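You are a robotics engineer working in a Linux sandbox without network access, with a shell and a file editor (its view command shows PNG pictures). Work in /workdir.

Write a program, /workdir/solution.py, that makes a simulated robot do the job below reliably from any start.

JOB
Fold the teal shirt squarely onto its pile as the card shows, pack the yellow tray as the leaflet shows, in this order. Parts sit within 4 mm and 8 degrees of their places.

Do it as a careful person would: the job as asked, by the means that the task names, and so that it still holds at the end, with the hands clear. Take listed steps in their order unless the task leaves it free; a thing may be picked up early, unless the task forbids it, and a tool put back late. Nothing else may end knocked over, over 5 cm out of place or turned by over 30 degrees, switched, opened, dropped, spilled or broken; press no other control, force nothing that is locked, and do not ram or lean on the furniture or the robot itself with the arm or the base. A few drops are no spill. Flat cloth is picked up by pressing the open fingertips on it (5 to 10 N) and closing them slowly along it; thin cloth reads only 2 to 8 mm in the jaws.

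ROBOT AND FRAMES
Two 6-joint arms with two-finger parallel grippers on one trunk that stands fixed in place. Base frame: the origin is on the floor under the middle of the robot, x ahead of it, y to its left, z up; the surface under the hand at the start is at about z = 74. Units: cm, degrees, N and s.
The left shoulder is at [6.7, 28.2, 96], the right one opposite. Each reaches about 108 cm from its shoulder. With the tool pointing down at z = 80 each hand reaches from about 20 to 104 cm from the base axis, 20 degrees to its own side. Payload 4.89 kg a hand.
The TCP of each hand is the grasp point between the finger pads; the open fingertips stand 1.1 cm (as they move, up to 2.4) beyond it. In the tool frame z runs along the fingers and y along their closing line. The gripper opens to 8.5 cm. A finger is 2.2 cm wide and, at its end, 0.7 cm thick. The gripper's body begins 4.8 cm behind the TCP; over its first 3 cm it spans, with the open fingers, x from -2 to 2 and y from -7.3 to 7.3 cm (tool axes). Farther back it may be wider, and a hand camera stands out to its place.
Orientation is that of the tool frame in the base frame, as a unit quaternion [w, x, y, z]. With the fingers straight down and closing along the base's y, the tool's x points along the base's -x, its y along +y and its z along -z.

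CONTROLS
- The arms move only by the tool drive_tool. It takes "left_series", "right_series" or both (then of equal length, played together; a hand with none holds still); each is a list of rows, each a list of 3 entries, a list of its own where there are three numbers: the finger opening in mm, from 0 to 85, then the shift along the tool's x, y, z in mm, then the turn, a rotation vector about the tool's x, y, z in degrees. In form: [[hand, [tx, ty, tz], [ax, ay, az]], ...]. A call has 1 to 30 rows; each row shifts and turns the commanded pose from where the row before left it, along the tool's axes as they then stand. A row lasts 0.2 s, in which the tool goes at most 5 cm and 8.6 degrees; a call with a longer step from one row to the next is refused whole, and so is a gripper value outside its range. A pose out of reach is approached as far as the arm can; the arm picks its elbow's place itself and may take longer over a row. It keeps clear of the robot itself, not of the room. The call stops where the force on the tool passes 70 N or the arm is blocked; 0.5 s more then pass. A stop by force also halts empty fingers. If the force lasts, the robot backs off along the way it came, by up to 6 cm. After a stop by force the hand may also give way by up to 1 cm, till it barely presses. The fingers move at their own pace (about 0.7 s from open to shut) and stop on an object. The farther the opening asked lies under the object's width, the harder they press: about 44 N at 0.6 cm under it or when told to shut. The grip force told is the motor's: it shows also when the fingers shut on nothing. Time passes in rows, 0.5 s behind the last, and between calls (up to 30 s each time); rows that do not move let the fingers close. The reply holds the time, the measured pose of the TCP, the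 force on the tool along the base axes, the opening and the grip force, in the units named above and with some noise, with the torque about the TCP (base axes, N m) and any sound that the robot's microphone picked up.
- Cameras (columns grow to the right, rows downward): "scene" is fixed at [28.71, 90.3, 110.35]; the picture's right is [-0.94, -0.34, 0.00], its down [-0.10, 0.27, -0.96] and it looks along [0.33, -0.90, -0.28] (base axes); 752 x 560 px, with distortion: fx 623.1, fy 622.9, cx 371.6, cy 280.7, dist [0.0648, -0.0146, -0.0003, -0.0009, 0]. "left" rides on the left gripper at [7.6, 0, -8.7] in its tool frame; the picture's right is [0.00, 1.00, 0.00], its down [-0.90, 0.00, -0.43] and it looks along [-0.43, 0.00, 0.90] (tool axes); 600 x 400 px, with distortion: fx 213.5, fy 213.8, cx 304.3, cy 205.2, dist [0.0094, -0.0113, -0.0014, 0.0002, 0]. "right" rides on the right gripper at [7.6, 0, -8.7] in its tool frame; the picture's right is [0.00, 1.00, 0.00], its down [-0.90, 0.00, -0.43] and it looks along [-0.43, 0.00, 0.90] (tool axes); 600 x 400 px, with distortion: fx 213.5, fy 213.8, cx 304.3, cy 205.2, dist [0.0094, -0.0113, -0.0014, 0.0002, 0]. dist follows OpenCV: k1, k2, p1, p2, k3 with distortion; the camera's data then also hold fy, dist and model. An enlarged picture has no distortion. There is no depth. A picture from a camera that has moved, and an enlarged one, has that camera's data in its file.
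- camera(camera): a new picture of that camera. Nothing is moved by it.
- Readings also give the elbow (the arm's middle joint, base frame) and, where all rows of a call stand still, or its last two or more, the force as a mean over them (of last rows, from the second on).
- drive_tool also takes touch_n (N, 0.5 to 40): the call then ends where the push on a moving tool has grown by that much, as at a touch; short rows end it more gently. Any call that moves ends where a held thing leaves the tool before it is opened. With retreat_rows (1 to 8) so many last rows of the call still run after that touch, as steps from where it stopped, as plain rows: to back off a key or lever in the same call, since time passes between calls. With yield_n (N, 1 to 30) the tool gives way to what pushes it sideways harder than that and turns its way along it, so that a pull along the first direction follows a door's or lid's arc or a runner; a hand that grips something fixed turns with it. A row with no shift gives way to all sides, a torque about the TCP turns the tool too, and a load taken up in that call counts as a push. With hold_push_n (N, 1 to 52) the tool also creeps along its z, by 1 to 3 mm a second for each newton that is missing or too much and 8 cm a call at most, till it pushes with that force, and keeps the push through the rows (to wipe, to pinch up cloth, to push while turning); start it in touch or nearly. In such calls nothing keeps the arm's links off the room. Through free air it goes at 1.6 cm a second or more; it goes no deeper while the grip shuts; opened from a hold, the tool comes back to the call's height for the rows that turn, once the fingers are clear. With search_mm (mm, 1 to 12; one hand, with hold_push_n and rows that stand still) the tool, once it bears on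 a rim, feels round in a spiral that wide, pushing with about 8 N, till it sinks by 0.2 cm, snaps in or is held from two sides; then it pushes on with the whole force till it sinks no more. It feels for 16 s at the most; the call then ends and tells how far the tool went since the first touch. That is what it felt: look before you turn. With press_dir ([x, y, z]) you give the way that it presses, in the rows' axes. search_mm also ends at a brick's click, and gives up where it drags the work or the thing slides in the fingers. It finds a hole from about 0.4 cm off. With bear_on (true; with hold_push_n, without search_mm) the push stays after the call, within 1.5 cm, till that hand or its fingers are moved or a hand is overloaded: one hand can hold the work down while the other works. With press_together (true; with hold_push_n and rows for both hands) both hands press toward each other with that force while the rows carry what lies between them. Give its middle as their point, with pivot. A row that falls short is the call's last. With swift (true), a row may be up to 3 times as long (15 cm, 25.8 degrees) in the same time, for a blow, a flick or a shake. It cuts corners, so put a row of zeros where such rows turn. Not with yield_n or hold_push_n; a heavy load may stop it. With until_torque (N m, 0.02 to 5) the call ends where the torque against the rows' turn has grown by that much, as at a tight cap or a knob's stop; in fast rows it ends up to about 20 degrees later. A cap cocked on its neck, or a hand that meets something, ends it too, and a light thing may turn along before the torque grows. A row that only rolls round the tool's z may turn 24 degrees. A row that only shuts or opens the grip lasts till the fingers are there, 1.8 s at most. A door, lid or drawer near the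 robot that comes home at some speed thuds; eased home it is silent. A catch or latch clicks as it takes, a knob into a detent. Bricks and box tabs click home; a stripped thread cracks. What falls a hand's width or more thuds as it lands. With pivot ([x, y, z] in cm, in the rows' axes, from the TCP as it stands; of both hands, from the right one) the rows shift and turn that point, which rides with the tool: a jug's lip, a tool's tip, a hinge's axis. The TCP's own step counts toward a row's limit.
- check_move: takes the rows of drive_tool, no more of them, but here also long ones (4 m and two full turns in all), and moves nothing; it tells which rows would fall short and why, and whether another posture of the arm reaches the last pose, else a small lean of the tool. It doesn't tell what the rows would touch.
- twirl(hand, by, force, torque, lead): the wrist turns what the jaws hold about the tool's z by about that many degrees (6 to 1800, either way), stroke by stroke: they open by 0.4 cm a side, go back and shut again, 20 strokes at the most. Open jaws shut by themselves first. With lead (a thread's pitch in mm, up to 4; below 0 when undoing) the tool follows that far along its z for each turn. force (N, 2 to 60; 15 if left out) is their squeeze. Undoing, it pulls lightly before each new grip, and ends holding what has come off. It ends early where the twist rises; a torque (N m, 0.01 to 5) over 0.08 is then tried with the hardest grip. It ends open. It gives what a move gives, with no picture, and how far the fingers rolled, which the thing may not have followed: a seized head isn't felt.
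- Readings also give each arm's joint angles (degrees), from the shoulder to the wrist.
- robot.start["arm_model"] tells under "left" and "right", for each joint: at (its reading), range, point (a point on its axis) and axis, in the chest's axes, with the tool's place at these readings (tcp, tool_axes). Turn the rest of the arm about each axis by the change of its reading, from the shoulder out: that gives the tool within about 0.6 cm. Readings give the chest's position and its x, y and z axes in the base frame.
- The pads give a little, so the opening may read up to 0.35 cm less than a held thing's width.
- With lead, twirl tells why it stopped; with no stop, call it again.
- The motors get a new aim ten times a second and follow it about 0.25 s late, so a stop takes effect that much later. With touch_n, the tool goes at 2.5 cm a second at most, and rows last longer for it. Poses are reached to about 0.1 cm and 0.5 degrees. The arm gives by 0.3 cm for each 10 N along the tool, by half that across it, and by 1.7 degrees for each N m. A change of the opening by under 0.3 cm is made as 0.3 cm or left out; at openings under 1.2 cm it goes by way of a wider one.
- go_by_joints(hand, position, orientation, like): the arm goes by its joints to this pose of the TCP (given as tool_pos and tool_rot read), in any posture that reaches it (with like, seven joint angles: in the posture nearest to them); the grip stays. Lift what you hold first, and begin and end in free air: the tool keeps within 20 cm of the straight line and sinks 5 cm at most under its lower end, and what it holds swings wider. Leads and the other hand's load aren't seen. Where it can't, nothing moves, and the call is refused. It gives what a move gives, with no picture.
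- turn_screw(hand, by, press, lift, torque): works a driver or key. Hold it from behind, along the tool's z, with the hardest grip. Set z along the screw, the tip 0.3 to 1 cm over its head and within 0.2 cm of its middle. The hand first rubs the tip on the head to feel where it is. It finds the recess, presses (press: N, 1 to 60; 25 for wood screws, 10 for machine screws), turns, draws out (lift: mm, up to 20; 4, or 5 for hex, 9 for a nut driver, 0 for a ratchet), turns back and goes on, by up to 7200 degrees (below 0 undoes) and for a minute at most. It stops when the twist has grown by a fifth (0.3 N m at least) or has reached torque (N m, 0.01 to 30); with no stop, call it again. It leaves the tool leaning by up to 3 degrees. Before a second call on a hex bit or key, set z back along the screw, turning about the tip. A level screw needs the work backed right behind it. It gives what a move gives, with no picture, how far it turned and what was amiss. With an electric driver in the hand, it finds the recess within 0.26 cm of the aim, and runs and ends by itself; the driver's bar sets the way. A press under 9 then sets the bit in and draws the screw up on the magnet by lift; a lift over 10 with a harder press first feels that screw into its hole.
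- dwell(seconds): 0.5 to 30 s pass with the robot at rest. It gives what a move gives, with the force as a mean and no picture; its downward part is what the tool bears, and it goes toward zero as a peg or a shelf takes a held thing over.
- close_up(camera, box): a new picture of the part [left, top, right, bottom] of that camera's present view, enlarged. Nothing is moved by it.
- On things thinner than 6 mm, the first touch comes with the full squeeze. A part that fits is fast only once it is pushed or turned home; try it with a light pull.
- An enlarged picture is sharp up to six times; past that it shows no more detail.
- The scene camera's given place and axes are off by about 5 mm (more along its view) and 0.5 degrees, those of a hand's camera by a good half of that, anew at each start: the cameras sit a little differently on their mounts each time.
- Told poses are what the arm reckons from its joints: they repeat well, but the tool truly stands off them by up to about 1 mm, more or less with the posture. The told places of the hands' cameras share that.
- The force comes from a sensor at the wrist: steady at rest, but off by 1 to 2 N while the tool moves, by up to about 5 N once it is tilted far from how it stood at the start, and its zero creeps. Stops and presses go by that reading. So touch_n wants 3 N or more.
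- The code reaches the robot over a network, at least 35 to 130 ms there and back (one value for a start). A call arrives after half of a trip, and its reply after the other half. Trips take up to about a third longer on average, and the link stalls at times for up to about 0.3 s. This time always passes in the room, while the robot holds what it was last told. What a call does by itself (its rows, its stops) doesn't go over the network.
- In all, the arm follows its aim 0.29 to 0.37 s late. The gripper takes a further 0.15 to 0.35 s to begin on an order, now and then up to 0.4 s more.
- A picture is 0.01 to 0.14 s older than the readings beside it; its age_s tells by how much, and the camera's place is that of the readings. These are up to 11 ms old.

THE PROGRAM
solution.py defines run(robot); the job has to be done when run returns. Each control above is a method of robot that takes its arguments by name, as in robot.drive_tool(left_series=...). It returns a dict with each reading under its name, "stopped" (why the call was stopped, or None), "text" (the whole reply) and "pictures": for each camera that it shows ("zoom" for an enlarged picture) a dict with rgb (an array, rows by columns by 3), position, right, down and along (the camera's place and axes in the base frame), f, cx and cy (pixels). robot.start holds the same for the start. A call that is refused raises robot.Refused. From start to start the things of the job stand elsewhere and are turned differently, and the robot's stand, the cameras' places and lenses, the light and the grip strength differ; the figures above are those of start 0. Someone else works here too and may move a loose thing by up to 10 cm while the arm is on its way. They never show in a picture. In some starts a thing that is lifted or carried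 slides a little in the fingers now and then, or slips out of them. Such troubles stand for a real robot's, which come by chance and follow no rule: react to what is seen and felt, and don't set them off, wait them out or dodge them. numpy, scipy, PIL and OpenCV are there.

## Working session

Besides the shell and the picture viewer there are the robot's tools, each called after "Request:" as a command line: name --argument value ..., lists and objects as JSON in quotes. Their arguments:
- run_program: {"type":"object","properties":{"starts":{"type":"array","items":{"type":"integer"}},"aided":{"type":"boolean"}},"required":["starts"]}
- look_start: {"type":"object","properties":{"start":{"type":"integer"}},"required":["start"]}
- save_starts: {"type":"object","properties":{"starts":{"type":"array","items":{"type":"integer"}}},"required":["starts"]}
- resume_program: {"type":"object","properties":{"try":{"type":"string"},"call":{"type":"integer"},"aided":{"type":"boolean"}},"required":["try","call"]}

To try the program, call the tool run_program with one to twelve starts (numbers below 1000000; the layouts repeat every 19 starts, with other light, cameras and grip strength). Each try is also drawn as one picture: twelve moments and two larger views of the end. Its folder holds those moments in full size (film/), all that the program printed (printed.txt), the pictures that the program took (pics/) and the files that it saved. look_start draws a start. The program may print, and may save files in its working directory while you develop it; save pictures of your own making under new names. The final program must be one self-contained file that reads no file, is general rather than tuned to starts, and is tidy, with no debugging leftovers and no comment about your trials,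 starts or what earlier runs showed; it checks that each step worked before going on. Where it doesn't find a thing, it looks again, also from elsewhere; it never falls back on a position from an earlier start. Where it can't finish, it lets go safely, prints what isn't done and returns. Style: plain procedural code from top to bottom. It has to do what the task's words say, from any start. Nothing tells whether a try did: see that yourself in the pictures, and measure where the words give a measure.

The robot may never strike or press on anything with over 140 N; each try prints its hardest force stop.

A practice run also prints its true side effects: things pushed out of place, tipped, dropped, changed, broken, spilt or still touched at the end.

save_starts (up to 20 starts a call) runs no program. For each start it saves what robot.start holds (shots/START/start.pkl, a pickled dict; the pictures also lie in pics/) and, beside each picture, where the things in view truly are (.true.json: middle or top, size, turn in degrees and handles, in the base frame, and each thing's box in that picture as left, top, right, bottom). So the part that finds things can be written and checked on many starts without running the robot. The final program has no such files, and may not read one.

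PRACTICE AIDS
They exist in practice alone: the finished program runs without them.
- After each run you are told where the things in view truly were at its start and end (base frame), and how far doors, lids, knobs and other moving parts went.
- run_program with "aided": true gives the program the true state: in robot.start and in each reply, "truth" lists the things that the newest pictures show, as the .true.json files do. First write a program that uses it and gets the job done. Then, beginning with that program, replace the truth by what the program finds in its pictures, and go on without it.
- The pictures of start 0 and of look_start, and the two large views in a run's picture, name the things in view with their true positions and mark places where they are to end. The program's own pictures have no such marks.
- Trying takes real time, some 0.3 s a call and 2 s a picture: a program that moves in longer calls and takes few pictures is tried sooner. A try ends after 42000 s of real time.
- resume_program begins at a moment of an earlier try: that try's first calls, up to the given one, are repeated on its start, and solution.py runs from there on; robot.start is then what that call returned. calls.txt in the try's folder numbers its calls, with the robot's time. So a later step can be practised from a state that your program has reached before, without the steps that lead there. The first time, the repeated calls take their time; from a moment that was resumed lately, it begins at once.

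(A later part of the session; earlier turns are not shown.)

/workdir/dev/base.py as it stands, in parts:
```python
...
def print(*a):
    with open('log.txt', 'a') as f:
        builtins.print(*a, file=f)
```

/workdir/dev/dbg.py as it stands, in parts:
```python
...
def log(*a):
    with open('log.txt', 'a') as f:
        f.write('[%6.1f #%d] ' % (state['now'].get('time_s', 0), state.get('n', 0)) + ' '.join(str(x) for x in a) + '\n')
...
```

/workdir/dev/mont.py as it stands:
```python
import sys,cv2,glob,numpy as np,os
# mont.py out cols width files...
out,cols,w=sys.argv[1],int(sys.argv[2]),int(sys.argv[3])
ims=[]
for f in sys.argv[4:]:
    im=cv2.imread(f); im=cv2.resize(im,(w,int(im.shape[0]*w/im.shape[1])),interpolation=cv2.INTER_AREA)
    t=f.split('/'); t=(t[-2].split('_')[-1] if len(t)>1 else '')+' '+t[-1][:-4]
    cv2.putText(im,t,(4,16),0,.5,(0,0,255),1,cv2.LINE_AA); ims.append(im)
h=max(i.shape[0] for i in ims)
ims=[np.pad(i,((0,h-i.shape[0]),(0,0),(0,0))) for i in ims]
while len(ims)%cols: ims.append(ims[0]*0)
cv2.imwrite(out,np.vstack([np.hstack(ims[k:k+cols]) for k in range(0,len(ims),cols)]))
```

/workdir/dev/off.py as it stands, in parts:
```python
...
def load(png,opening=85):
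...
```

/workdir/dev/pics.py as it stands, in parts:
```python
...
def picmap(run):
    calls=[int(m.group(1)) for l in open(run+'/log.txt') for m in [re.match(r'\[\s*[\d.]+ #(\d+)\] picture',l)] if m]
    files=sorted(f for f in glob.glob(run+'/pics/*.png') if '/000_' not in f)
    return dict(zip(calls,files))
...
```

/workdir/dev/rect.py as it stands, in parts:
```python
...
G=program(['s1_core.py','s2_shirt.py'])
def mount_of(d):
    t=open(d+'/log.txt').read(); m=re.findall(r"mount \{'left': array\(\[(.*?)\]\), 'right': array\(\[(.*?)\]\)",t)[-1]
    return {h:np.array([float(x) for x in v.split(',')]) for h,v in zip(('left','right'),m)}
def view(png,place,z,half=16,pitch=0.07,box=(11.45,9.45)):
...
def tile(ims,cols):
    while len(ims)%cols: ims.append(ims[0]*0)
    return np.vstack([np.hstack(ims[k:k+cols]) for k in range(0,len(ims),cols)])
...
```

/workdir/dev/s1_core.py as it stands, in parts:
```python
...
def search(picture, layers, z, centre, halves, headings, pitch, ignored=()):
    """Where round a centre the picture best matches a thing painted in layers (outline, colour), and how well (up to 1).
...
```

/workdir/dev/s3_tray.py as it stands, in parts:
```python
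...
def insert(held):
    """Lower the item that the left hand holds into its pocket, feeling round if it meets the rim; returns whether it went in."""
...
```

```bash
cd /workdir; cat dev/s3_tray.py
```

```text
# ----------------------------------------------------- the tray and its items

TRAY = rectangle(17.0, 18.6)
TRAY_TOP = TABLE + 1.3
POCKET_FLOOR = TABLE + 0.4
TRAY_COLOUR = (185, 160, 52)
POCKET_COLOUR = (110, 92, 22)
YELLOW = (0.5, 0.5, -1.0)
LABEL = (158, 156, 152)
GRIP_HEIGHT = 1.2
NUDGES = 0.2 * np.array([(0, 0), (1, 0), (-1, 0), (0, 1), (0, -1), (1, 1), (-1, -1), (1, -1), (-1, 1)])

# In the leaflet's order. pocket: in the tray's frame; face: length and width of the level part of its top;
# layers: how it looks from above; edge, levels, tint: outline, heights and colour of its clearest edge.
ITEMS = {
    'whistle box': dict(size=(5.6, 3.4, 2.6), pocket=(4.6, 6.1), face=(4.8, 2.8), colour=(78, 50, 100),
                        layers=[(rectangle(5.8, 3.6), (78, 50, 100)), (rectangle(4.7, 2.4), LABEL)],
                        edge=rectangle(5.6, 3.4), levels=(0.0, 2.6), tint=(0.0, -1.0, 1.0)),
    'lace packet': dict(size=(7.0, 3.6, 2.4), pocket=(-3.8, 6.1), face=(6.0, 3.0), colour=(35, 34, 32),
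                        layers=[(rectangle(7.3, 3.9), (35, 34, 32)), (rectangle(6.1, 2.6), LABEL)],
                        edge=rectangle(7.0, 3.6), levels=(0.0, 2.4), tint=(-0.5, -0.5, 0.0)),
    'swim cap box': dict(size=(7.5, 4.8, 2.6), pocket=(3.4, 0.0), face=(6.2, 4.2), colour=(175, 108, 128),
                         layers=[(rectangle(7.8, 5.1), (175, 108, 128)), (rectangle(6.5, 3.3), LABEL)],
                         edge=rectangle(7.5, 4.8), levels=(0.0, 2.6), tint=(0.6, -1.5, 0.9)),
    'pin tin': dict(size=(3.8, 3.8, 2.6), pocket=(-5.2, 0.0), face=(2.6, 2.2), colour=(52, 92, 62),
                    layers=[(circle(3.8), (52, 92, 62))],
                    edge=circle(3.8), levels=(0.0, 2.6), tint=(-1.2, 1.0, 0.0)),
    'wristband': dict(size=(4.4, 4.4, 3.2), pocket=(5.2, -6.3), face=(3.0, 3.0), colour=(149, 85, 44),
                      layers=[(circle(4.4), (149, 85, 44)), (circle(2.3), (55, 40, 28))],
                      edge=circle(4.4), levels=(0.0, 3.2), tint=(1.0, -1.0, 0.0)),
    'sock roll': dict(size=(8.2, 4.6, 3.4), pocket=(-3.1, -6.3), face=(5.6, 2.8), colour=(42, 72, 117),
                      layers=[(rectangle(8.0, 4.5), (172, 170, 162)), (rectangle(3.4, 4.5), (42, 72, 117))],
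                      edge=rectangle(3.4, 4.6), levels=(2.7, 3.0), tint=(-1.0, 0.0, 1.0)),
}


def is_round(name):
    return ITEMS[name]['size'][0] == ITEMS[name]['size'][1]


def footprint(name):
    if name in ITEMS:
        return circle(ITEMS[name]['size'][0]) if is_round(name) else rectangle(*ITEMS[name]['size'][:2])
    return {'tray': TRAY, 'shirt': SHIRT, 'pile': rectangle(27.0, 23.0)}[name]


def clearance(points, names):
    """The least distance between the points and those of these things whose places are known."""
    outlines = [outline_at(footprint(name), place).astype(np.float32) for name, place in state['things'].items() if name in names]
    return min([50.0] + [-cv2.pointPolygonTest(outline, (float(spot[0]), float(spot[1])), True)
                         for outline in outlines for spot in points])


def fit_tray(pictures, place, reaches_out, calibrate=False):
    return fit(pictures, YELLOW, along_outline(TRAY), (TABLE, TRAY_TOP), place, reaches_out, calibrate)


def pocket_shade(pictures, tray):
    """How much darker it is just inside the empty pockets than just outside, if the tray lies this way round."""
    shades = []
    for name in set(ITEMS) - set(state['packed']):
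        points, normals = placed(along_outline(footprint(name)), np.r_[point(tray, *ITEMS[name]['pocket'])[:2], tray[2]])
        for picture in pictures:
            inside, outside = sample(picture, np.stack([points - 0.1 * normals, points + 0.45 * normals]) + UP * TRAY_TOP)
            shades.append((outside - inside)[:, 0])
    return np.nanmean(np.concatenate(shades))


def find_tray():
    """Find the tray and which way round it lies. Its outline, seen from several sides, calibrates the left camera."""
    for u, v in ((-12.0, 38.0), (2.0, 44.0), (-8.0, 20.0)):
        picture = look('left', point(state['table'], u, v), 48.0)
        place, match = search(picture, [(TRAY, TRAY_COLOUR)], TRAY_TOP, point(state['table'], -6.0, 32.0), (22.0, 28.0), range(0, 180, 4), 0.5)
        if match < 0.35:
            continue
        pictures = look_round('left', place, 28.0)
        fits = [fit_tray(pictures, place + [0, 0, quarter], (1.6, 0.8)) for quarter in (0, 90)]
        place, share = fit_tray(pictures, max(fits, key=lambda option: option[1])[0], (1.2, 0.6, 0.5), True)
        if share > 0.7:
            state['things']['tray'] = max((place, place + [0, 0, 180]), key=lambda tray: pocket_shade(pictures, tray))
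            return
    raise RuntimeError('the tray was not found')


def look_at_tray():
    """Bring the tray's place up to date, with those of the packed items; returns the picture."""
    for _ in range(3):
        picture = look('left', state['things']['tray'], 27.0, ahead=8.0)
        tray, share = fit_tray([picture], state['things']['tray'], (1.2, 0.5))
        if share > 0.55:
            state['things']['tray'] = tray
            state['things'].update({name: np.r_[point(tray, *ITEMS[name]['pocket'])[:2], tray[2]] for name in state['packed']})
            return picture
        find_tray()
    raise RuntimeError('the tray was lost from sight')


def spot_item(name, picture, centre, halves, foot=TABLE):
    """The rough place of an item near a centre, and how well it matches."""
    item = ITEMS[name]
    ignored = [TEAL_COLOUR, TRAY_COLOUR, POCKET_COLOUR] + [ITEMS[other]['colour'] for other in ITEMS if other != name]
    headings = [0] if is_round(name) else range(-90, 90, 10)
    return search(picture, item['layers'], foot + item['levels'][1], centre, halves, headings, 0.3, ignored)


def fit_item(name, picture, place):
    item = ITEMS[name]
    return fit([picture], item['tint'], along_outline(item['edge'], 0.4, 0.3), np.add(TABLE, item['levels']), place, (0.9, 0.4))


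def lettering_heading(picture, place):
    """The direction in which the light lettering on the tin's lid runs."""
    points = grid((place[0], place[1], 0.0), 1.6, 1.6, TABLE + 2.6, 0.05)
    red = np.nan_to_num(sample(picture, points)[..., 0])
    red *= np.linalg.norm(points[..., :2] - place[:2], axis=-1) < 1.55
    letters = points[red > (np.median(red) + red.max()) / 2][:, :2]
    along = np.linalg.eigh(np.cov(letters.T))[1][:, 1] if len(letters) > 2 else (1.0, 0.0)
    return np.degrees(np.arctan2(along[1], along[0]))


def overview(height=42.0):
    """Pictures of the whole table, each with the middle of the part that it shows."""
    return [(look(hand, point(state['table'], u, v), height), point(state['table'], 0.0, v)) for hand, u, v in (
        ('left', -10, 42), ('left', 10, 42), ('left', 0, 12), ('right', 0, -12), ('right', 12, -42), ('right', -8, -46))]


def likely_places(name, views):
    """Where the views seem to show an item, the best match first."""
    sightings = [spot_item(name, picture, centre, (28.0, 20.0)) for picture, centre in views]
    return [place for place, match in sorted(sightings, key=lambda sighting: -sighting[1]) if match > 0.4]


def survey():
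    """Note roughly where the items lie."""
    views = overview()
    for name in ITEMS:
        for place in likely_places(name, views)[:1]:
            state['things'][name] = place


def hand_for(place):
    """The hand that takes what lies at a place: the left one, which packs, where it gets there upright."""
    return 'left' if place[1] > 8.0 or reaches('left', np.r_[place[:2], TABLE + 9.0], upright()) and place[1] > -14.0 else 'right'


def inspect(name, expected):
    """Look for an item from close above; returns its place and whether it lies flat on the table, or None."""
    for yaw, ahead in ((0.0, 3.0), (0.0, 3.0), (50.0, 14.0), (-50.0, 14.0)):
        back_from_leaflet = 3.0 * max(0.0, expected[0] - state['table'][0] - 18.0)
        picture = look(hand_for(expected), expected, 24.0, yaw, ahead + back_from_leaflet)
        place, match = spot_item(name, picture, expected, (13.0, 13.0))
        if match < 0.35:
            continue
        aside, expected = np.linalg.norm(place[:2] - expected[:2]), place
        if aside > 2.5:
            continue
        fitted, share = fit_item(name, picture, place)
        note('inspect', name, place, match, fitted, share)
        if share > 0.6:
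            place = fitted
        if name == 'pin tin':
            place[2] = lettering_heading(picture, place)
        elif is_round(name):
            place[2] = state['things']['tray'][2]
        free = clearance([place, *outline_at(footprint(name), place)], ['tray', 'pile', *ITEMS]) > 0.0
        if share > 0.6 or match > 0.5 and (not free or yaw < 0):
            return place, share > 0.6 and free
    return None


def locate(name):
    """An item's place and whether it lies flat on the table; it is looked for on the whole table if it is gone."""
    places = [state['things'].pop(name)] if name in state['things'] else []
    for height in (None, 42.0, 34.0):
        for expected in likely_places(name, overview(height))[:3] if height else places:
            found = inspect(name, expected)
            if found:
                state['things'][name] = found[0]
                return found
    raise RuntimeError(f'the {name} was not found')


def choose_grasp(hand, name, place):
    """The best way to take an item: as upright as the reach allows, and where the fingers have room."""
    length, width, _ = ITEMS[name]['size']
    others = set(state['things']) - {name, 'shirt', 'tray'}
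    options = []
    for roll in range(0, 180, 15 if is_round(name) else 90):
        span = length if roll == 90 else width
        yaw = wrap(place[2] + roll, 180.0)
        room = clearance([point((place[0], place[1], yaw), u, v) for u in (-1.1, 1.1) for v in (-span / 2, span / 2)], others)
        for lean in sorted(range(-36, 37, 4), key=abs):
            axes = upright(yaw, lean, yaw)
            position = tip_at(point(place, 0.0, 0.0, TABLE + GRIP_HEIGHT), axes, 10 * span)[0]
            if span < 7.6 and reaches(hand, position, axes) and reaches(hand, position + UP * 7.5, axes):
                cost = abs(lean) + 25 * (span > width) + 40 * max(0.0, 2.3 - room) + abs(wrap(roll, 90.0)) / 10 + abs(yaw) / 30
                options.append(dict(cost=cost, position=position, axes=axes, yaw=yaw, span=span, fit_to_pack=lean == 0 and span == width,
                                    wide=min(OPEN, 10 * span + 20 * np.clip(room - 1.5, 0.35, 1.0))))
                break
    if not options:
        raise RuntimeError(f'the {name} lies out of reach')
    return min(options, key=lambda option: option['cost'])


def grips(hand):
    return state['now'][hand + '_finger_force'] > 1.5


def pick(name, place, flat):
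    """Take an item; returns its foot and axes in the tool's frame, with a picture of it in the fingers."""
    hand = hand_for(place)
    grasp = choose_grasp(hand, name, place)
    position, axes, wide = grasp['position'], grasp['axes'], grasp['wide']
    over = position + UP * (3.6 if flat else 5.6)
    move({hand: [within_reach(hand, position + UP * 7.1, axes, wide), (over, axes, wide)]})
    if flat:
        seen, match = spot_item(name, photograph(hand), place, (3.0, 3.0))
        note('hover', seen - place, match)
        if match < 0.2 or np.linalg.norm(seen[:2] - place[:2]) > 1.2:
            raise RuntimeError(f'the {name} has been moved')
    short = descend({hand: [(position, axes, wide)]}, 4)
    if short > (0.6 if flat else 3.0):
        raise RuntimeError(f'the fingers came down on something beside the {name}')
    if short > 0.1:
        position = position + UP * (short + 0.15)
    drive({hand: [(position, axes, wide)] + [(position, axes, 10 * grasp['span'] - 3.0)] * 2})
    if not grips(hand) or abs(opening_of(hand) / 10 - grasp['span']) > 0.6:
        raise RuntimeError(f'the {name} was not gripped')
    del state['things'][name]
    position, axes = pose(hand)
    return dict(name=name, hand=hand, foot=(point(place, 0.0, 0.0) - position) @ axes * [1.0, 0.0, 1.0],
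                axes=axes.T @ turn(UP, place[2]), heading=place[2], yaw=grasp['yaw'],
                fit_to_pack=hand == 'left' and flat and grasp['fit_to_pack'], picture=photograph(hand))


def face_of(held, rgb, slide):
    """The fine pattern that the hand's camera shows where a held item's top would be after sliding down so far."""
    item = ITEMS[held['name']]
    position, axes = held['picture']['tool']
    points = grid((0.0, 0.0, 0.0), *np.divide(item['face'], 2), item['size'][2] - slide, 0.07) @ held['axes'].T + held['foot']
    colours = sample(dict(held['picture'], rgb=rgb, opening=OPEN), points @ axes.T + position)
    pattern = colours @ (item['tint'] if held['name'] == 'wristband' else (0.5, 0.5, 0.0))
    pattern = np.nan_to_num(pattern - np.nanmean(pattern))
    pattern = cv2.GaussianBlur(pattern, (0, 0), 1.5) - cv2.GaussianBlur(pattern, (0, 0), 4.0)
    return pattern.ravel() / np.linalg.norm(pattern)


def follow(held):
    """Allow for a held item's sliding down in the fingers; returns how far it slid, nan if it has moved otherwise."""
    if not grips(held['hand']):
        raise RuntimeError(f'the {held["name"]} slipped out of the fingers')
    picture = photograph(held['hand'])
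    before = face_of(held, held['picture']['rgb'], 0.0)
    match, slide = max((face_of(held, picture['rgb'], slide) @ before, slide) for slide in np.linspace(-0.8, 1.2, 41))
    note('follow', held['name'], slide, match)
    if match < 0.5 or slide < -0.12:
        return np.nan
    held.update(foot=held['foot'] - held['axes'][:, 2] * slide, picture=picture)
    return slide


def bringing(held, place, z):
    """The waypoint that has a held item stand upright at a place, with its foot at height z."""
    axes = turn(UP, place[2]) @ held['axes'].T
    return point(place, 0.0, 0.0, z) - axes @ held['foot'], axes, state['grip'][held['hand']]


def bring(held, place, z):
    move({held['hand']: [bringing(held, place, z)]})


def lower(held, place, z, step):
    """Lower a held item till it touches something; returns how far its foot stayed over z."""
    return descend({held['hand']: [bringing(held, place, z)]}, 4, step)


def carry(held, place):
    """Lift a held item just clear of the things on its way, and take it to over a place."""
    hand = held['hand']
    position, axes = pose(hand)
    over_pile = clearance(np.linspace(position[:2], place[:2], 20), ['pile']) < 3.0
    goal = bringing(held, place, TABLE + (8.0 if over_pile else 4.7))
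    move({hand: [(np.r_[position[:2], max(position[2], goal[0][2])], axes, goal[2]), goal]}, 3.6)


def open_and_rise(hand, wider, height=8.0):
    position, axes = pose(hand)
    opening = min(OPEN, opening_of(hand) + wider)
    move({hand: [(position, axes, opening)] * 2 + [(position + UP * 2.5, axes, opening),
                                                   within_reach(hand, position + UP * height, axes, opening)]}, 1.6)


def set_aside(held, wish, for_left):
    """Put a held item down on a free spot near a wished one, with for_left where the left hand gets it upright."""
    name, hand = held['name'], held['hand']
    spots = []
    for spot in grid(state['table'], 16.0, 52.0, TABLE, 2.0).reshape(-1, 3):
        position, axes, _ = bringing(held, (spot[0], spot[1], held['heading']), TABLE + 8.0)
        if reaches(hand, position + UP * 2, axes) and (not for_left or hand_for(spot + [3.0, -3.0, 0.0]) == 'left'
                                                       and reaches('left', spot + [2.0, 0.0, 10.0], upright())):
            spots.append((np.linalg.norm(spot[:2] - wish[:2]) + 12 * max(0.0, 8.0 - clearance([spot], state['things'])), *spot[:2]))
    place = np.r_[min(spots)[1:], held['heading']]
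    carry(held, place)
    follow(held)
    bring(held, place, TABLE + 1.4)
    lower(held, place, TABLE - 0.9, 0.25)
    state['things'][name] = place
    open_and_rise(hand, 16.0)


def insert(held):
    """Lower the item that the left hand holds into its pocket, feeling round if it meets the rim; returns whether it went in."""
    name, tray = held['name'], state['things']['tray']
    heading = held['heading'] + wrap(tray[2] - held['heading'] + held['yaw'], 180.0) - held['yaw']
    pocket = np.r_[point(tray, *ITEMS[name]['pocket'])[:2], heading]
    carry(held, pocket)
    if np.isnan(follow(held)) or fit_tray([held['picture']], tray, (0.6,))[1] < 0.15:
        return False
    bring(held, pocket, TRAY_TOP + 2.7)
    for _ in range(5):
        aim = np.r_[point(tray, *ITEMS[name]['pocket'] + NUDGES[state['misses'] % len(NUDGES)])[:2], heading]
        if lower(held, aim, TRAY_TOP + 0.4, 0.5) > 0.3:
            return False
        short = lower(held, aim, POCKET_FLOOR - 0.05, 0.2)
        note('short', short)
        if short < 0.3:
            state['things'][name] = pocket
            open_and_rise('left', 7.0, 3.2)
            return True
        state['misses'] += 1
        bring(held, aim, TRAY_TOP + 0.7)
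        if not abs(follow(held)) < 0.12:
            return False
    return False


def feels_seated(name):
    """Touch an item's top with the left fingertips, which stand over it, to feel that it is down on its pocket's floor."""
    axes = pose('left')[1]
    top = point(state['things'][name], 0.0, 0.0, POCKET_FLOOR + ITEMS[name]['size'][2])
    move({'left': [tip_at(top + UP * 1.6, axes, 16.0)] * 2})
    proud = descend({'left': [tip_at(top - UP * 0.45, axes, 16.0)]}, 4, 0.25) - 0.45
    note('proud', name, proud)
    move({'left': [tip_at(top + UP * 6.0, axes, 16.0)]})
    return abs(proud) < 0.25


def looks_seated(name, picture):
    pocket = point(state['things']['tray'], *ITEMS[name]['pocket'])
    seen, match = spot_item(name, picture, pocket, (1.8, 1.8), POCKET_FLOOR)
    note('sits', name, seen[:2] - pocket[:2], match)
    return match > 0.25 and np.linalg.norm(seen[:2] - pocket[:2]) < 1.0


def let_go():
    """Lower whatever the hands hold till it rests, open them and raise them."""
    for hand in HANDS:
        position, axes = pose(hand)
        if grips(hand):
            descend({hand: [(np.r_[position[:2], TABLE + 2.0], axes, state['grip'][hand])]}, 5)
        if grips(hand) or pose(hand)[0][2] < TABLE + 12.0:
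            open_and_rise(hand, 12.0 if grips(hand) else 0.0)


def retrying(step, name):
    """Repeat a step with an item till it reports success, beginning afresh whenever something goes wrong."""
    reason = 'it would not go into its place'
    state['misses'] = 0
    for _ in range(10):
        try:
            if step(name):
                return
        except RuntimeError as trouble:
            reason = str(trouble)
            note('trouble', reason)
            if reason.endswith('not found'):
                break
            working_hand = min(HANDS, key=lambda hand: pose(hand)[0][2])
            state['things'].setdefault(name, np.r_[pose(working_hand)[0][:2], 0.0])
            let_go()
    raise RuntimeError(f'{name}: {reason}')


def pack_step(name):
    """Put an item into its pocket or, if the left hand can't take it squarely from where it lies, within easy reach."""
    place, flat = locate(name)
    held = pick(name, place, flat)
    if held['fit_to_pack'] and insert(held):
        if feels_seated(name) & looks_seated(name, look_at_tray()):
            state['packed'].append(name)
        return name in state['packed']
    position = pose(held['hand'])[0]
    set_aside(held, np.array([position[0], max(position[1], 2.0)]), True)
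    if held['hand'] == 'left':
        look_at_tray()
    return False


def make_room_step(name):
    """Move an item off if it lies where the fingers have to pinch the shirt; returns whether it is clear."""
    shirt = state['things']['shirt']
    grabs = [point(shirt, u + along, v * side) for u, v in SIDE_GRABS for side in (1, -1) for along in (-2.0, 0.0, 1.5)]
    if clearance(grabs, [name]) < 4.0:
        place, flat = locate(name)
        if clearance(grabs, [name]) < 2.3 or not flat:
            set_aside(pick(name, place, flat), place, False)
    return True


def pack_tray():
    for _ in range(3):
        look_at_tray()
        for name in ITEMS:
            if name not in state['packed']:
                retrying(pack_step, name)
        picture = look_at_tray()
        state['packed'] = [name for name in ITEMS if looks_seated(name, picture)]
        if len(state['packed']) == len(ITEMS):
            return
    raise RuntimeError('an item does not stay in its pocket')
```

```bash
cd /workdir; for f in t_run3.py f1.py f0.py d.py v.py dbg.py lg.py pics.py rect.py off.py; do echo "=== $f"; cat dev/$f; done
```

```text
=== t_run3.py


def run(robot):
    state.update(robot=robot, now=dict(robot.start), grip={hand: OPEN for hand in HANDS},
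                 mount={hand: np.zeros(6) for hand in HANDS}, things={}, packed=[])
    withdraw(*HANDS)
    shirt = state['things']['shirt'] = find_shirt()
    state['table'] = np.r_[shirt[:2], 0.0]
    find_pile(point(shirt, -10.0, -39.0))
    find_tray()
    survey()
    note('things', state['things'])
    for name in ITEMS:
        retrying(make_room_step, name)
    if FOLD:
        fold_shirt(shirt)
    pack_tray()
    withdraw(*HANDS)
=== f1.py
FOLD = True
=== f0.py
FOLD = False
=== d.py
DROPS = 0.6
=== v.py
VERBOSE = True
=== dbg.py


# ---- debug tail
import traceback, functools, time as _time
np.set_printoptions(precision=2, suppress=True, linewidth=200)
_LOG = []
def log(*a):
    with open('log.txt', 'a') as f:
        f.write('[%6.1f #%d] ' % (state['now'].get('time_s', 0), state.get('n', 0)) + ' '.join(str(x) for x in a) + '\n')
def _short(x):
    if isinstance(x, dict):
        return '{pic}' if 'rgb' in x else '{' + ', '.join(f'{k}: {_short(v)}' for k, v in x.items() if k not in ('axes', 'face')) + '}'
    if isinstance(x, (list, tuple)):
        return '(' + ', '.join(_short(v) for v in x[:8]) + ')'
    if isinstance(x, np.ndarray):
        return str(x) if x.size < 9 else '[..]'
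    if isinstance(x, float):
        return '%.2f' % x
    return str(x)[:30]
def note(*a): log(*[_short(x) if not isinstance(x, str) else x for x in a])
def _wrap(name, args=False):
    f = globals()[name]
    @functools.wraps(f)
    def g(*a, **k):
        if args: log('>', name, _short(a))
        t = _time.process_time()
        r = f(*a, **k)
        log('<', name, _short(r), 'open %.1f %.1f' % (opening_of('left'), opening_of('right')), 'cpu %.1f' % (_time.process_time() - t))
        return r
    globals()[name] = g
_call = call
def call(control, **arguments):
    reply = _call(control, **arguments)
    state['n'] = state.get('n', 0) + 1
    extra = [l for l in reply['text'].split('\n') if l and not l.startswith(('time_s', 'left_', 'right_', 'chest', 'left joints allow', 'right joints allow'))]
    if control != 'camera' and (extra or reply['stopped']): log('NOTE', (reply['stopped'] or '')[:90], [e[:160] for e in extra if e != reply['stopped']])
    if control == 'camera': log('picture', arguments)
    elif globals().get('VERBOSE'): log('      ', control, [(reply.get(h + '_opening'), reply.get(h + '_finger_force')) for h in HANDS])
    return reply
for _n in WRAP_RESULT:
    if _n in globals(): _wrap(_n)
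for _n in WRAP_ARGS:
    if _n in globals(): _wrap(_n, True)
if globals().get('DROPS'):
    _carry = carry
    def carry(held, place):
        rng = state.setdefault('rng', np.random.default_rng(int(abs(state['robot'].start['right_tool_pos'][0] * 1000 + state['robot'].start['pictures']['left']['rgb'].sum()) + DROPS * 1000)))
        count = state.setdefault('drops', {})
        if rng.random() > DROPS or count.get(held['name'], 0) >= 1 or held['hand'] == 'right' and rng.random() < 0.6:
            return _carry(held, place)
        count[held['name']] = 1
        hand = held['hand']; position, axes = pose(hand)
        goal = bringing(held, place, TABLE + 4.7)
        rows = rows_for({hand: [(np.r_[position[:2], goal[0][2]], axes, goal[2]), goal] + [goal] * 3}, 3.6)[hand]
        k = int(rng.integers(1, len(rows) - 3))
        for r in rows[k:]: r[0] += 14
        rows = rows[:k + 3]
        call('drive_tool', **{hand + '_series': rows}); state['grip'][hand] = rows[-1][0]
        call('dwell', seconds=2); photograph(hand)
        log('DROP', held['name'], 'row', k, pose(hand)[0], [(x['centre'], x['tilt']) for x in state['now'].get('truth', []) if x['name'] == held['name']])
        raise RuntimeError('dropped on purpose')
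_run = run
def run(robot):
    try:
        _run(robot)
    except Exception as e:
        log(traceback.format_exc()); print('EXC', repr(e)[:200])
    log('mount', state['mount'])
=== lg.py
import sys,glob,re
# lg.py RUN [starts] : the lines of the logs that need attention
runs=[f'/workdir/runs/{sys.argv[1]}_start{s}' for s in sys.argv[2:]] or sorted(glob.glob(f'/workdir/runs/{sys.argv[1]}_*'))
for r in runs:
    print('==',r.split('/')[-1])
    for l in open(r+'/log.txt'):
        l=l.rstrip(); t=l[8:170]; w=l.split()
        if '] follow' in l:
            if abs(float(w[-2]))>0.06 or float(w[-1])<0.7: print(t)
        elif '] short' in l:
            if float(w[-1])>0.16: print(t)
        elif '] proud' in l:
            if abs(float(w[-1]))>0.15: print(t)
        elif '] sits' in l:
            if float(w[-1])<0.42: print(t)
        elif '] hover' in l:
            v=re.search(r'\[([^\[\]]*)\] [\d.]+$',l).group(1).split()
            if float(w[-1])<0.35 or float(v[0])**2+float(v[1])**2>0.8: print(t)
        elif '] inspect' in l:
            if float(w[-1])<0.65: print(t)
        elif '< locate' in l and 'False' in l: print(t[:50])
        elif any(k in l for k in ('trouble','DROP','left the tool','Error','out of reach','passes','blocked','check_stack')) and 'on purpose' not in l: print(t)
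        elif '> find_tray' in l and float(l[1:7])>40: print(t)
        elif '< pinch False' in l: print(t)
=== pics.py
import sys,re,glob,subprocess
def picmap(run):
    calls=[int(m.group(1)) for l in open(run+'/log.txt') for m in [re.match(r'\[\s*[\d.]+ #(\d+)\] picture',l)] if m]
    files=sorted(f for f in glob.glob(run+'/pics/*.png') if '/000_' not in f)
    return dict(zip(calls,files))
if __name__=='__main__':
    # pics.py RUN cols width calls...
    m=picmap('/workdir/runs/'+sys.argv[1])
    subprocess.run(['python3','/workdir/dev/mont.py','/workdir/tmp/m.png',sys.argv[2],sys.argv[3]]+[m[int(c)] for c in sys.argv[4:]])
=== rect.py
"""rect.py out run:start:x,y,yaw[:index] ... rectified views of the pile with the true outline"""
import sys,re; sys.path.insert(0,'/workdir/dev')
from off import *
G=program(['s1_core.py','s2_shirt.py'])
def mount_of(d):
    t=open(d+'/log.txt').read(); m=re.findall(r"mount \{'left': array\(\[(.*?)\]\), 'right': array\(\[(.*?)\]\)",t)[-1]
    return {h:np.array([float(x) for x in v.split(',')]) for h,v in zip(('left','right'),m)}
def view(png,place,z,half=16,pitch=0.07,box=(11.45,9.45)):
    pic=load(png); pts=G['grid'](place,half,half,z,pitch)
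    im=np.nan_to_num(G['sample'](pic,pts))[::-1,::-1,::-1].astype(np.uint8).copy()
    im=np.clip(im*1.3,0,255).astype(np.uint8)
    n=im.shape[0]; px=lambda u,v:(int(round(n-1-(v+half)/pitch)),int(round(n-1-(u+half)/pitch)))
    if box:
        cv2.rectangle(im,px(*box),px(-box[0],-box[1]),(0,0,255),1)
        for k in range(-15,16): cv2.line(im,px(k,half),px(k,half-.4),(0,0,0),1); cv2.line(im,px(-half,k),px(-half+.4,k),(0,0,0),1)
    return im
def tile(ims,cols):
    while len(ims)%cols: ims.append(ims[0]*0)
    return np.vstack([np.hstack(ims[k:k+cols]) for k in range(0,len(ims),cols)])
if __name__=='__main__':
    ims=[]
    for a in sys.argv[2:]:
        run,st,pl,*i=a.split(':'); d=f'/workdir/runs/{run}_start{st}'
        G['state']['mount']=mount_of(d); x,y,yaw=map(float,pl.split(','))
        png=sorted(glob.glob(d+'/pics/*right.png'))[int(i[0]) if i else -1]
        im=view(png,(x,y,yaw+90),79.3); cv2.putText(im,st,(4,16),0,.6,(0,0,255),1); ims.append(im)
    cv2.imwrite(sys.argv[1],tile(ims,4))
=== off.py
"""offline access to the program's functions"""
import json, cv2, numpy as np, pickle, glob, sys
np.set_printoptions(precision=2, suppress=True, linewidth=200)
def program(files):
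    G={}
    exec(''.join(open('/workdir/dev/'+f).read() for f in files),G)
    G['state'].update(mount={h:np.zeros(6) for h in ('left','right')})
    return G
def load(png,opening=85):
    j=json.load(open(png[:-4]+'.json'))
    pic={k:(np.array(v) if isinstance(v,list) else v) for k,v in j.items()}
    pic['rgb']=cv2.imread(png)[:,:,::-1].astype(np.float32)
    pic['hand']='left' if 'left' in png.split('/')[-1] else 'right'
    C=np.column_stack([pic['right'],pic['down'],pic['along']])
    s,c=0.43/np.hypot(.43,.9),0.9/np.hypot(.43,.9)
    M=np.column_stack([[0,1,0],[-c,0,-s],[-s,0,c]])
    R=C@M.T
    pic['tool']=(pic['position']-R@[7.6,0,-8.7],R); pic['opening']=opening
    return pic
```

```bash
cd /workdir; for s in 22 24 9 10 13 6; do echo == $s; grep -n -E "find_pile|check_stack|turn_over|slide_pile|measure_packet" runs/018_start$s/log.txt | cut -c1-170; ls runs/018_start$s | tr '\n' ' '; echo; done; cat runs/018_start22/printed.txt | head -30
```

```text
== 22
8:[  20.0 #13] < find_pile [ 60.15 -32.5    5.48] open 85.3 85.3 cpu 0.3
52:[ 158.9 #75] < find_pile [ 60.2  -32.47   5.65] open 85.3 85.3 cpu 0.3
54:[ 162.5 #77] < measure_packet [53.72  4.05  2.36] open 85.3 85.3 cpu 0.0
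59:[ 190.6 #88] > turn_over ([53.72  4.05  2.36], [ 60.2  -32.47   5.65])
60:[ 207.1 #92] < turn_over None open 85.3 23.9 cpu 0.1
62:[ 209.8 #94] < check_stack (0.43, 0.83, -0.47, 0.43, 0.26, 0.56) open 85.3 85.3 cpu 0.0
calls.txt film film.png log.txt pics printed.txt solution.py 
== 24
8:[  18.0 #13] < find_pile [ 71.08 -51.6   -5.18] open 85.3 85.3 cpu 0.3
63:[ 187.9 #88] < find_pile [ 71.05 -51.62  -4.78] open 85.3 85.3 cpu 0.2
64:[ 187.9 #88] > slide_pile ([ 71.05 -51.62  -4.78], 11)
65:[ 197.7 #91] < slide_pile None open 85.3 85.3 cpu 0.0
67:[ 200.8 #93] < find_pile [ 70.67 -40.73  -3.35] open 85.3 85.3 cpu 0.3
69:[ 203.4 #95] < measure_packet [ 59.98 -15.91   1.29] open 85.3 85.3 cpu 0.0
74:[ 228.6 #106] > turn_over ([ 59.98 -15.91   1.29], [ 70.67 -40.73  -3.35])
75:[ 246.2 #110] < turn_over None open 85.3 23.7 cpu 0.1
77:[ 249.2 #112] < check_stack (0.14, 0.94, -0.42, 0.45, 0.15, 0.37) open 85.3 85.3 cpu 0.0
78:[ 249.2 #112] > slide_pile ([ 70.67 -40.73  -3.35], -10.90)
79:[ 258.0 #115] < slide_pile None open 85.3 85.3 cpu 0.0
calls.txt film film.png log.txt pics printed.txt solution.py 
== 9
8:[  17.7 #13] < find_pile [ 65.88 -44.4    7.53] open 85.3 85.3 cpu 0.3
49:[ 149.2 #72] < find_pile [ 66.   -44.46   7.58] open 85.3 85.3 cpu 0.3
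51:[ 152.9 #74] < measure_packet [53.61 -3.98  0.73] open 85.3 85.3 cpu 0.0
56:[ 179.6 #85] > turn_over ([53.61 -3.98  0.73], [ 66.   -44.46   7.58])
57:[ 197.3 #89] < turn_over None open 85.3 23.5 cpu 0.1
59:[ 200.0 #91] < check_stack (-0.07, 1.38, 0.63, 1.00, 0.15, 0.71) open 85.3 84.7 cpu 0.0
calls.txt film film.png log.txt pics printed.txt solution.py 
== 10
8:[  18.5 #13] < find_pile [ 74.36 -43.92 -20.21] open 85.1 85.1 cpu 0.3
49:[ 160.7 #72] < find_pile [ 74.48 -43.96 -20.03] open 85.1 85.1 cpu 0.3
50:[ 160.7 #72] > slide_pile ([ 74.48 -43.96 -20.03], 12)
51:[ 171.2 #75] < slide_pile None open 85.1 85.1 cpu 0.0
53:[ 174.9 #77] < find_pile [ 75.05 -32.4  -19.28] open 85.1 85.1 cpu 0.2
55:[ 177.3 #79] < measure_packet [59.93 -5.54  1.42] open 85.1 85.1 cpu 0.0
60:[ 204.4 #90] > turn_over ([59.93 -5.54  1.42], [ 75.05 -32.4  -19.28])
61:[ 223.2 #94] < turn_over None open 85.1 24.3 cpu 0.1
63:[ 226.7 #96] < check_stack (-0.28, 0.56, -0.52, 1.00, 0.37, 1.18) open 85.1 85.1 cpu 0.0
64:[ 226.7 #96] > slide_pile ([ 75.05 -32.4  -19.28], -11.56)
65:[ 235.5 #99] < slide_pile None open 85.1 85.1 cpu 0.0
calls.txt film film.png log.txt pics printed.txt solution.py 
== 13
8:[  17.7 #13] < find_pile [ 53.33 -36.5   21.92] open 85.1 85.1 cpu 0.3
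61:[ 160.5 #84] < find_pile [ 53.45 -36.44  21.91] open 85.1 85.1 cpu 0.3
63:[ 164.1 #86] < measure_packet [53.14 -0.58 -1.17] open 85.1 85.1 cpu 0.0
68:[ 191.2 #97] > turn_over ([53.14 -0.58 -1.17], [ 53.45 -36.44  21.91])
69:[ 207.5 #101] < turn_over None open 84.8 24.5 cpu 0.1
71:[ 210.0 #103] < check_stack (-0.36, 0.73, -0.43, 1.33, 0.20, 1.18) open 84.8 85.1 cpu 0.0
calls.txt film film.png log.txt pics printed.txt solution.py 
== 6
8:[  19.7 #13] < find_pile [ 68.3  -32.04  -4.77] open 85.1 85.1 cpu 0.3
64:[ 166.3 #87] < find_pile [ 68.4  -32.06  -4.32] open 85.1 85.1 cpu 0.3
66:[ 169.2 #89] < measure_packet [54.56  4.3   1.34] open 85.1 85.1 cpu 0.0
71:[ 194.7 #100] > turn_over ([54.56  4.3   1.34], [ 68.4  -32.06  -4.32])
72:[ 211.4 #104] < turn_over None open 85.1 24.0 cpu 0.1
74:[ 214.6 #106] < check_stack (-0.11, 0.86, -0.31, 0.82, 0.30, 1.38) open 85.1 85.1 cpu 0.0
calls.txt film film.png log.txt pics printed.txt solution.py 
```

```bash
cd /workdir; cat > dev/stack.py <<'EOT'
"""stack.py RUN [starts]: rectified check_stack pictures -> tmp/m.png"""
import sys,re; sys.path.insert(0,'/workdir/dev')
from rect import *
from pics import picmap
runs=[f'/workdir/runs/{sys.argv[1]}_start{s}' for s in sys.argv[2:]] or sorted(glob.glob(f'/workdir/runs/{sys.argv[1]}_*'))
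ims=[]
for d in runs:
    t=open(d+'/log.txt').read()
    m=re.search(r'> turn_over \(\[.*?\], \[(.*?)\]\)',t)
    c=re.search(r'#(\d+)\] picture[^\n]*\n[^\n]*< check_stack',t)
    if not m or not c: continue
    pile=np.array(m.group(1).split(),float)
    G['state']['mount']=mount_of(d)
    centre=np.r_[G['point'](pile,-0.3,0)[:2],pile[2]]
    im=view(picmap(d)[int(c.group(1))],centre,79.3,half=15,pitch=0.06); cv2.putText(im,d.split('start')[-1],(4,16),0,.6,(0,0,255),1); ims.append(im)
cv2.imwrite('/workdir/tmp/m.png',tile(ims,3))
EOT
python3 dev/stack.py 018
```

```text
(no output)
```

View /workdir/tmp/m.png

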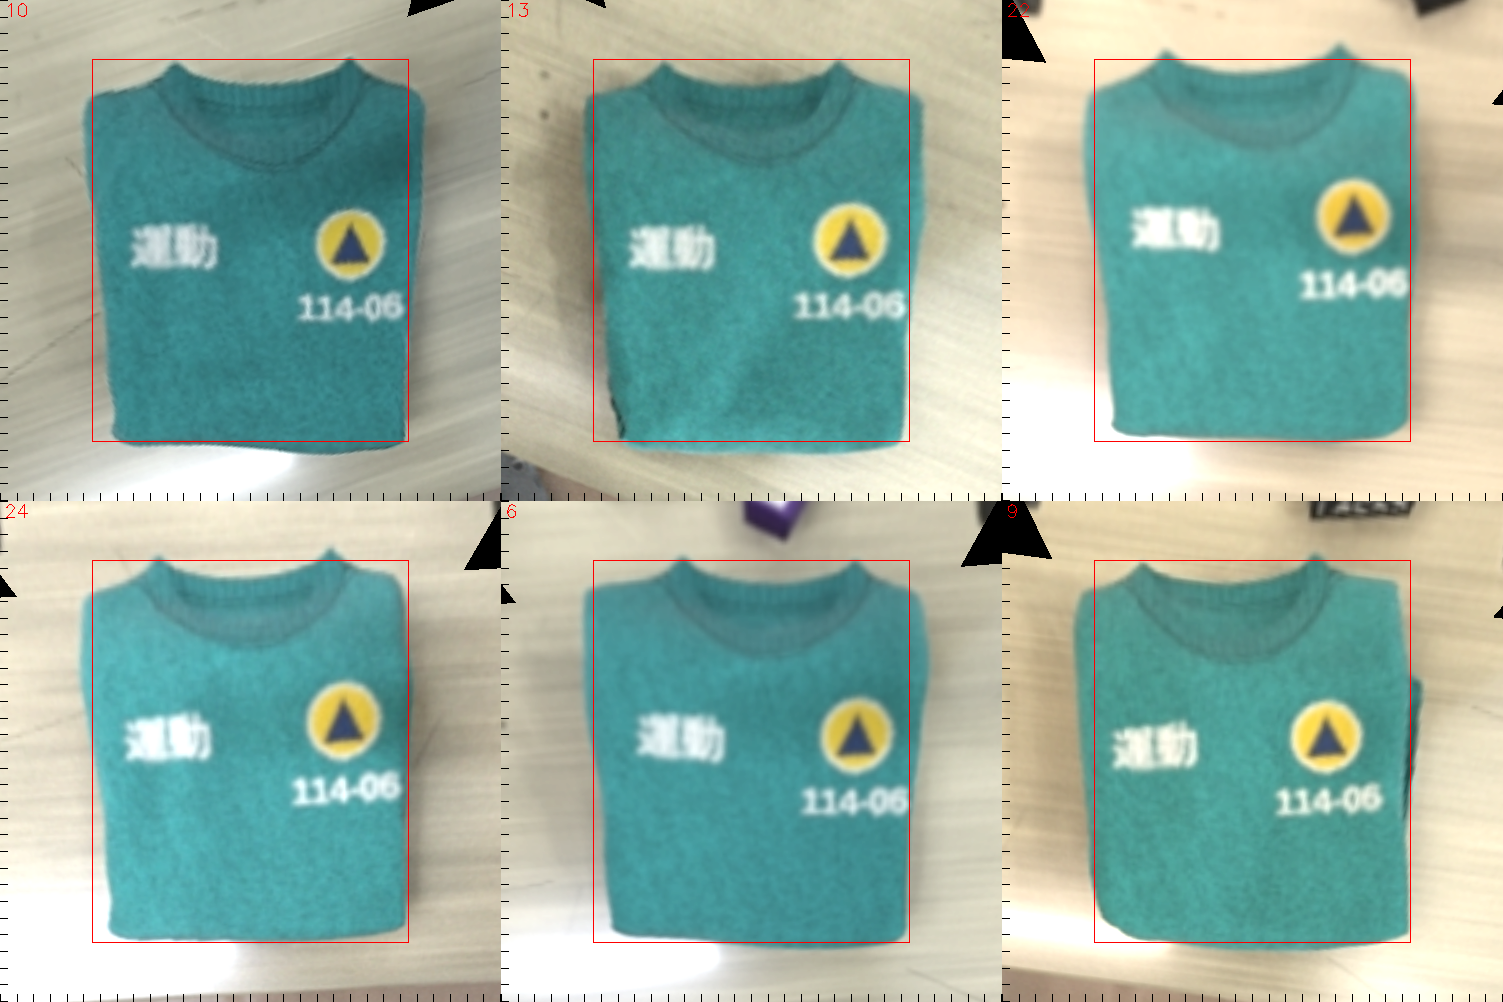

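```bash
cd /workdir; for s in 22 24 9 10 13 6; do echo == $s; grep -E "side_edge|check_sides|> fold_side|> fold_hem" runs/018_start$s/log.txt | cut -c14-170 | sed 's/open.*//' | tr '\n' ' '; echo; done; python3 - <<'EOT'
import pickle
T=pickle.load(open('/workdir/tmp/allT.pkl','rb'))
k=list(T)[0]
for x in T[k]: print(x)
EOT
```

```text
== 22
> fold_side ([67.38  4.93 -0.01], 1) < side_edge 8.28  < side_edge 8.44  < check_sides ([67.2   5.34  0.15], [[8.28 8.44]])  > fold_side ([67.2   5.34  0.15], -1) < side_edge 9.19  < side_edge 8.81  < side_edge 8.40  < side_edge 8.51  < check_sides ([67.06  4.58  0.68], [[9.19 8.81] > fold_hem ([67.06  4.58  0.68], [[9.19 8.81] < side_edge 8.45  
== 24
> fold_side ([ 82.35 -15.12   0.03], 1) < side_edge 8.37  < side_edge 8.24  < check_sides ([ 82.4  -14.72   0.13], [[8.37 8.24]])  > fold_side ([ 82.4  -14.72   0.13], -1) < side_edge 8.92  < side_edge 8.66  < side_edge 8.53  < side_edge 8.56  < check_sides ([ 82.26 -15.23  -0.07], [[8.92 8.66] > fold_hem ([ 82.26 -15.23  -0.07], [[8.92 8.66] < side_edge 8.85  
== 9
> fold_side ([75.15 -4.2   1.94], 1) < side_edge 8.95  < side_edge 9.10  < check_sides ([74.9  -3.87  2.09], [[8.95 9.1 ]])  > fold_side ([74.9  -3.87  2.09], -1) < side_edge 9.35  < side_edge 9.34  < side_edge 8.66  < side_edge 8.61  < check_sides ([74.79 -4.42  1.79], [[9.35 9.34] > fold_hem ([74.79 -4.42  1.79], [[9.35 9.34] < side_edge 7.99  
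== 10
> fold_side ([82.46 -5.12 -0.05], 1) < side_edge 8.41  < side_edge 8.31  < check_sides ([82.38 -4.55  0.15], [[8.41 8.31]])  > fold_side ([82.38 -4.55  0.15], -1) < side_edge 9.25  < side_edge 8.73  < side_edge 8.58  < side_edge 8.75  < check_sides ([82.09 -5.34 -0.  ], [[9.25 8.73] > fold_hem ([82.09 -5.34 -0.  ], [[9.25 8.73] < side_edge 8.26  
== 13
> fold_side ([62.52  0.01 -0.01], 1) < side_edge 8.39  < side_edge 8.46  < check_sides ([62.38  0.43 -0.03], [[8.39 8.46]])  > fold_side ([62.38  0.43 -0.03], -1) < side_edge 8.88  < side_edge 8.67  < side_edge 8.59  < side_edge 8.54  < check_sides ([62.21 -0.16 -0.46], [[8.88 8.67] > fold_hem ([62.21 -0.16 -0.46], [[8.88 8.67] < side_edge 9.12  
== 6
> fold_side ([77.3   4.87 -0.06], 1) < side_edge 8.22  < side_edge 8.35  < check_sides ([77.18  5.23  0.19], [[8.22 8.35]])  > fold_side ([77.18  5.23  0.19], -1) < side_edge 8.90  < side_edge 8.67  < side_edge 8.85  < side_edge 9.21  < check_sides ([77.    4.68  0.3 ], [[8.9  8.67] > fold_hem ([77.    4.68  0.3 ], [[8.9  8.67] < side_edge 8.94  
teal sports shirt
sports tray
sock roll
wristband
pin tin
swim cap box
lace packet
whistle box
tray leaflet
```

```bash
cd /workdir; cat > dev/packet.py <<'EOT'
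"""packet.py RUN [starts]: rectified measure_packet and check_sides pictures -> tmp/m.png"""
import sys,re; sys.path.insert(0,'/workdir/dev')
from rect import *
from pics import picmap
runs=[f'/workdir/runs/{sys.argv[1]}_start{s}' for s in sys.argv[2:]] or sorted(glob.glob(f'/workdir/runs/{sys.argv[1]}_*'))
ims=[];ims2=[]
for d in runs:
    t=open(d+'/log.txt').read(); pm=picmap(d)
    G['state']['mount']=mount_of(d)
    m=re.search(r'#(\d+)\] < measure_packet \[(.*?)\]',t)
    if not m: continue
    fold=np.array(m.group(2).split(),float)
    centre=np.r_[G['point'](fold,11.0,0)[:2],fold[2]]
    im=view(pm[int(m.group(1))],centre,75.3,half=15,pitch=0.08,box=(11,9)); cv2.putText(im,d.split('start')[-1],(4,16),0,.6,(0,0,255),1); ims.append(im)
    m=re.findall(r'#(\d+)\] < check_sides \(\[(.*?)\]',t)[-1]
    sh=np.array(m[1].split(),float)
    centre=np.r_[G['point'](sh,10.0,0)[:2],sh[2]]
    ims2.append(view(pm[int(m[0])],centre,74.6,half=15,pitch=0.08,box=(11,9)))
cv2.imwrite('/workdir/tmp/m.png',tile(ims2[:4]+ims[:4],4))
EOT
python3 dev/packet.py 018 10 13 6 9
```

```text
(no output)
```

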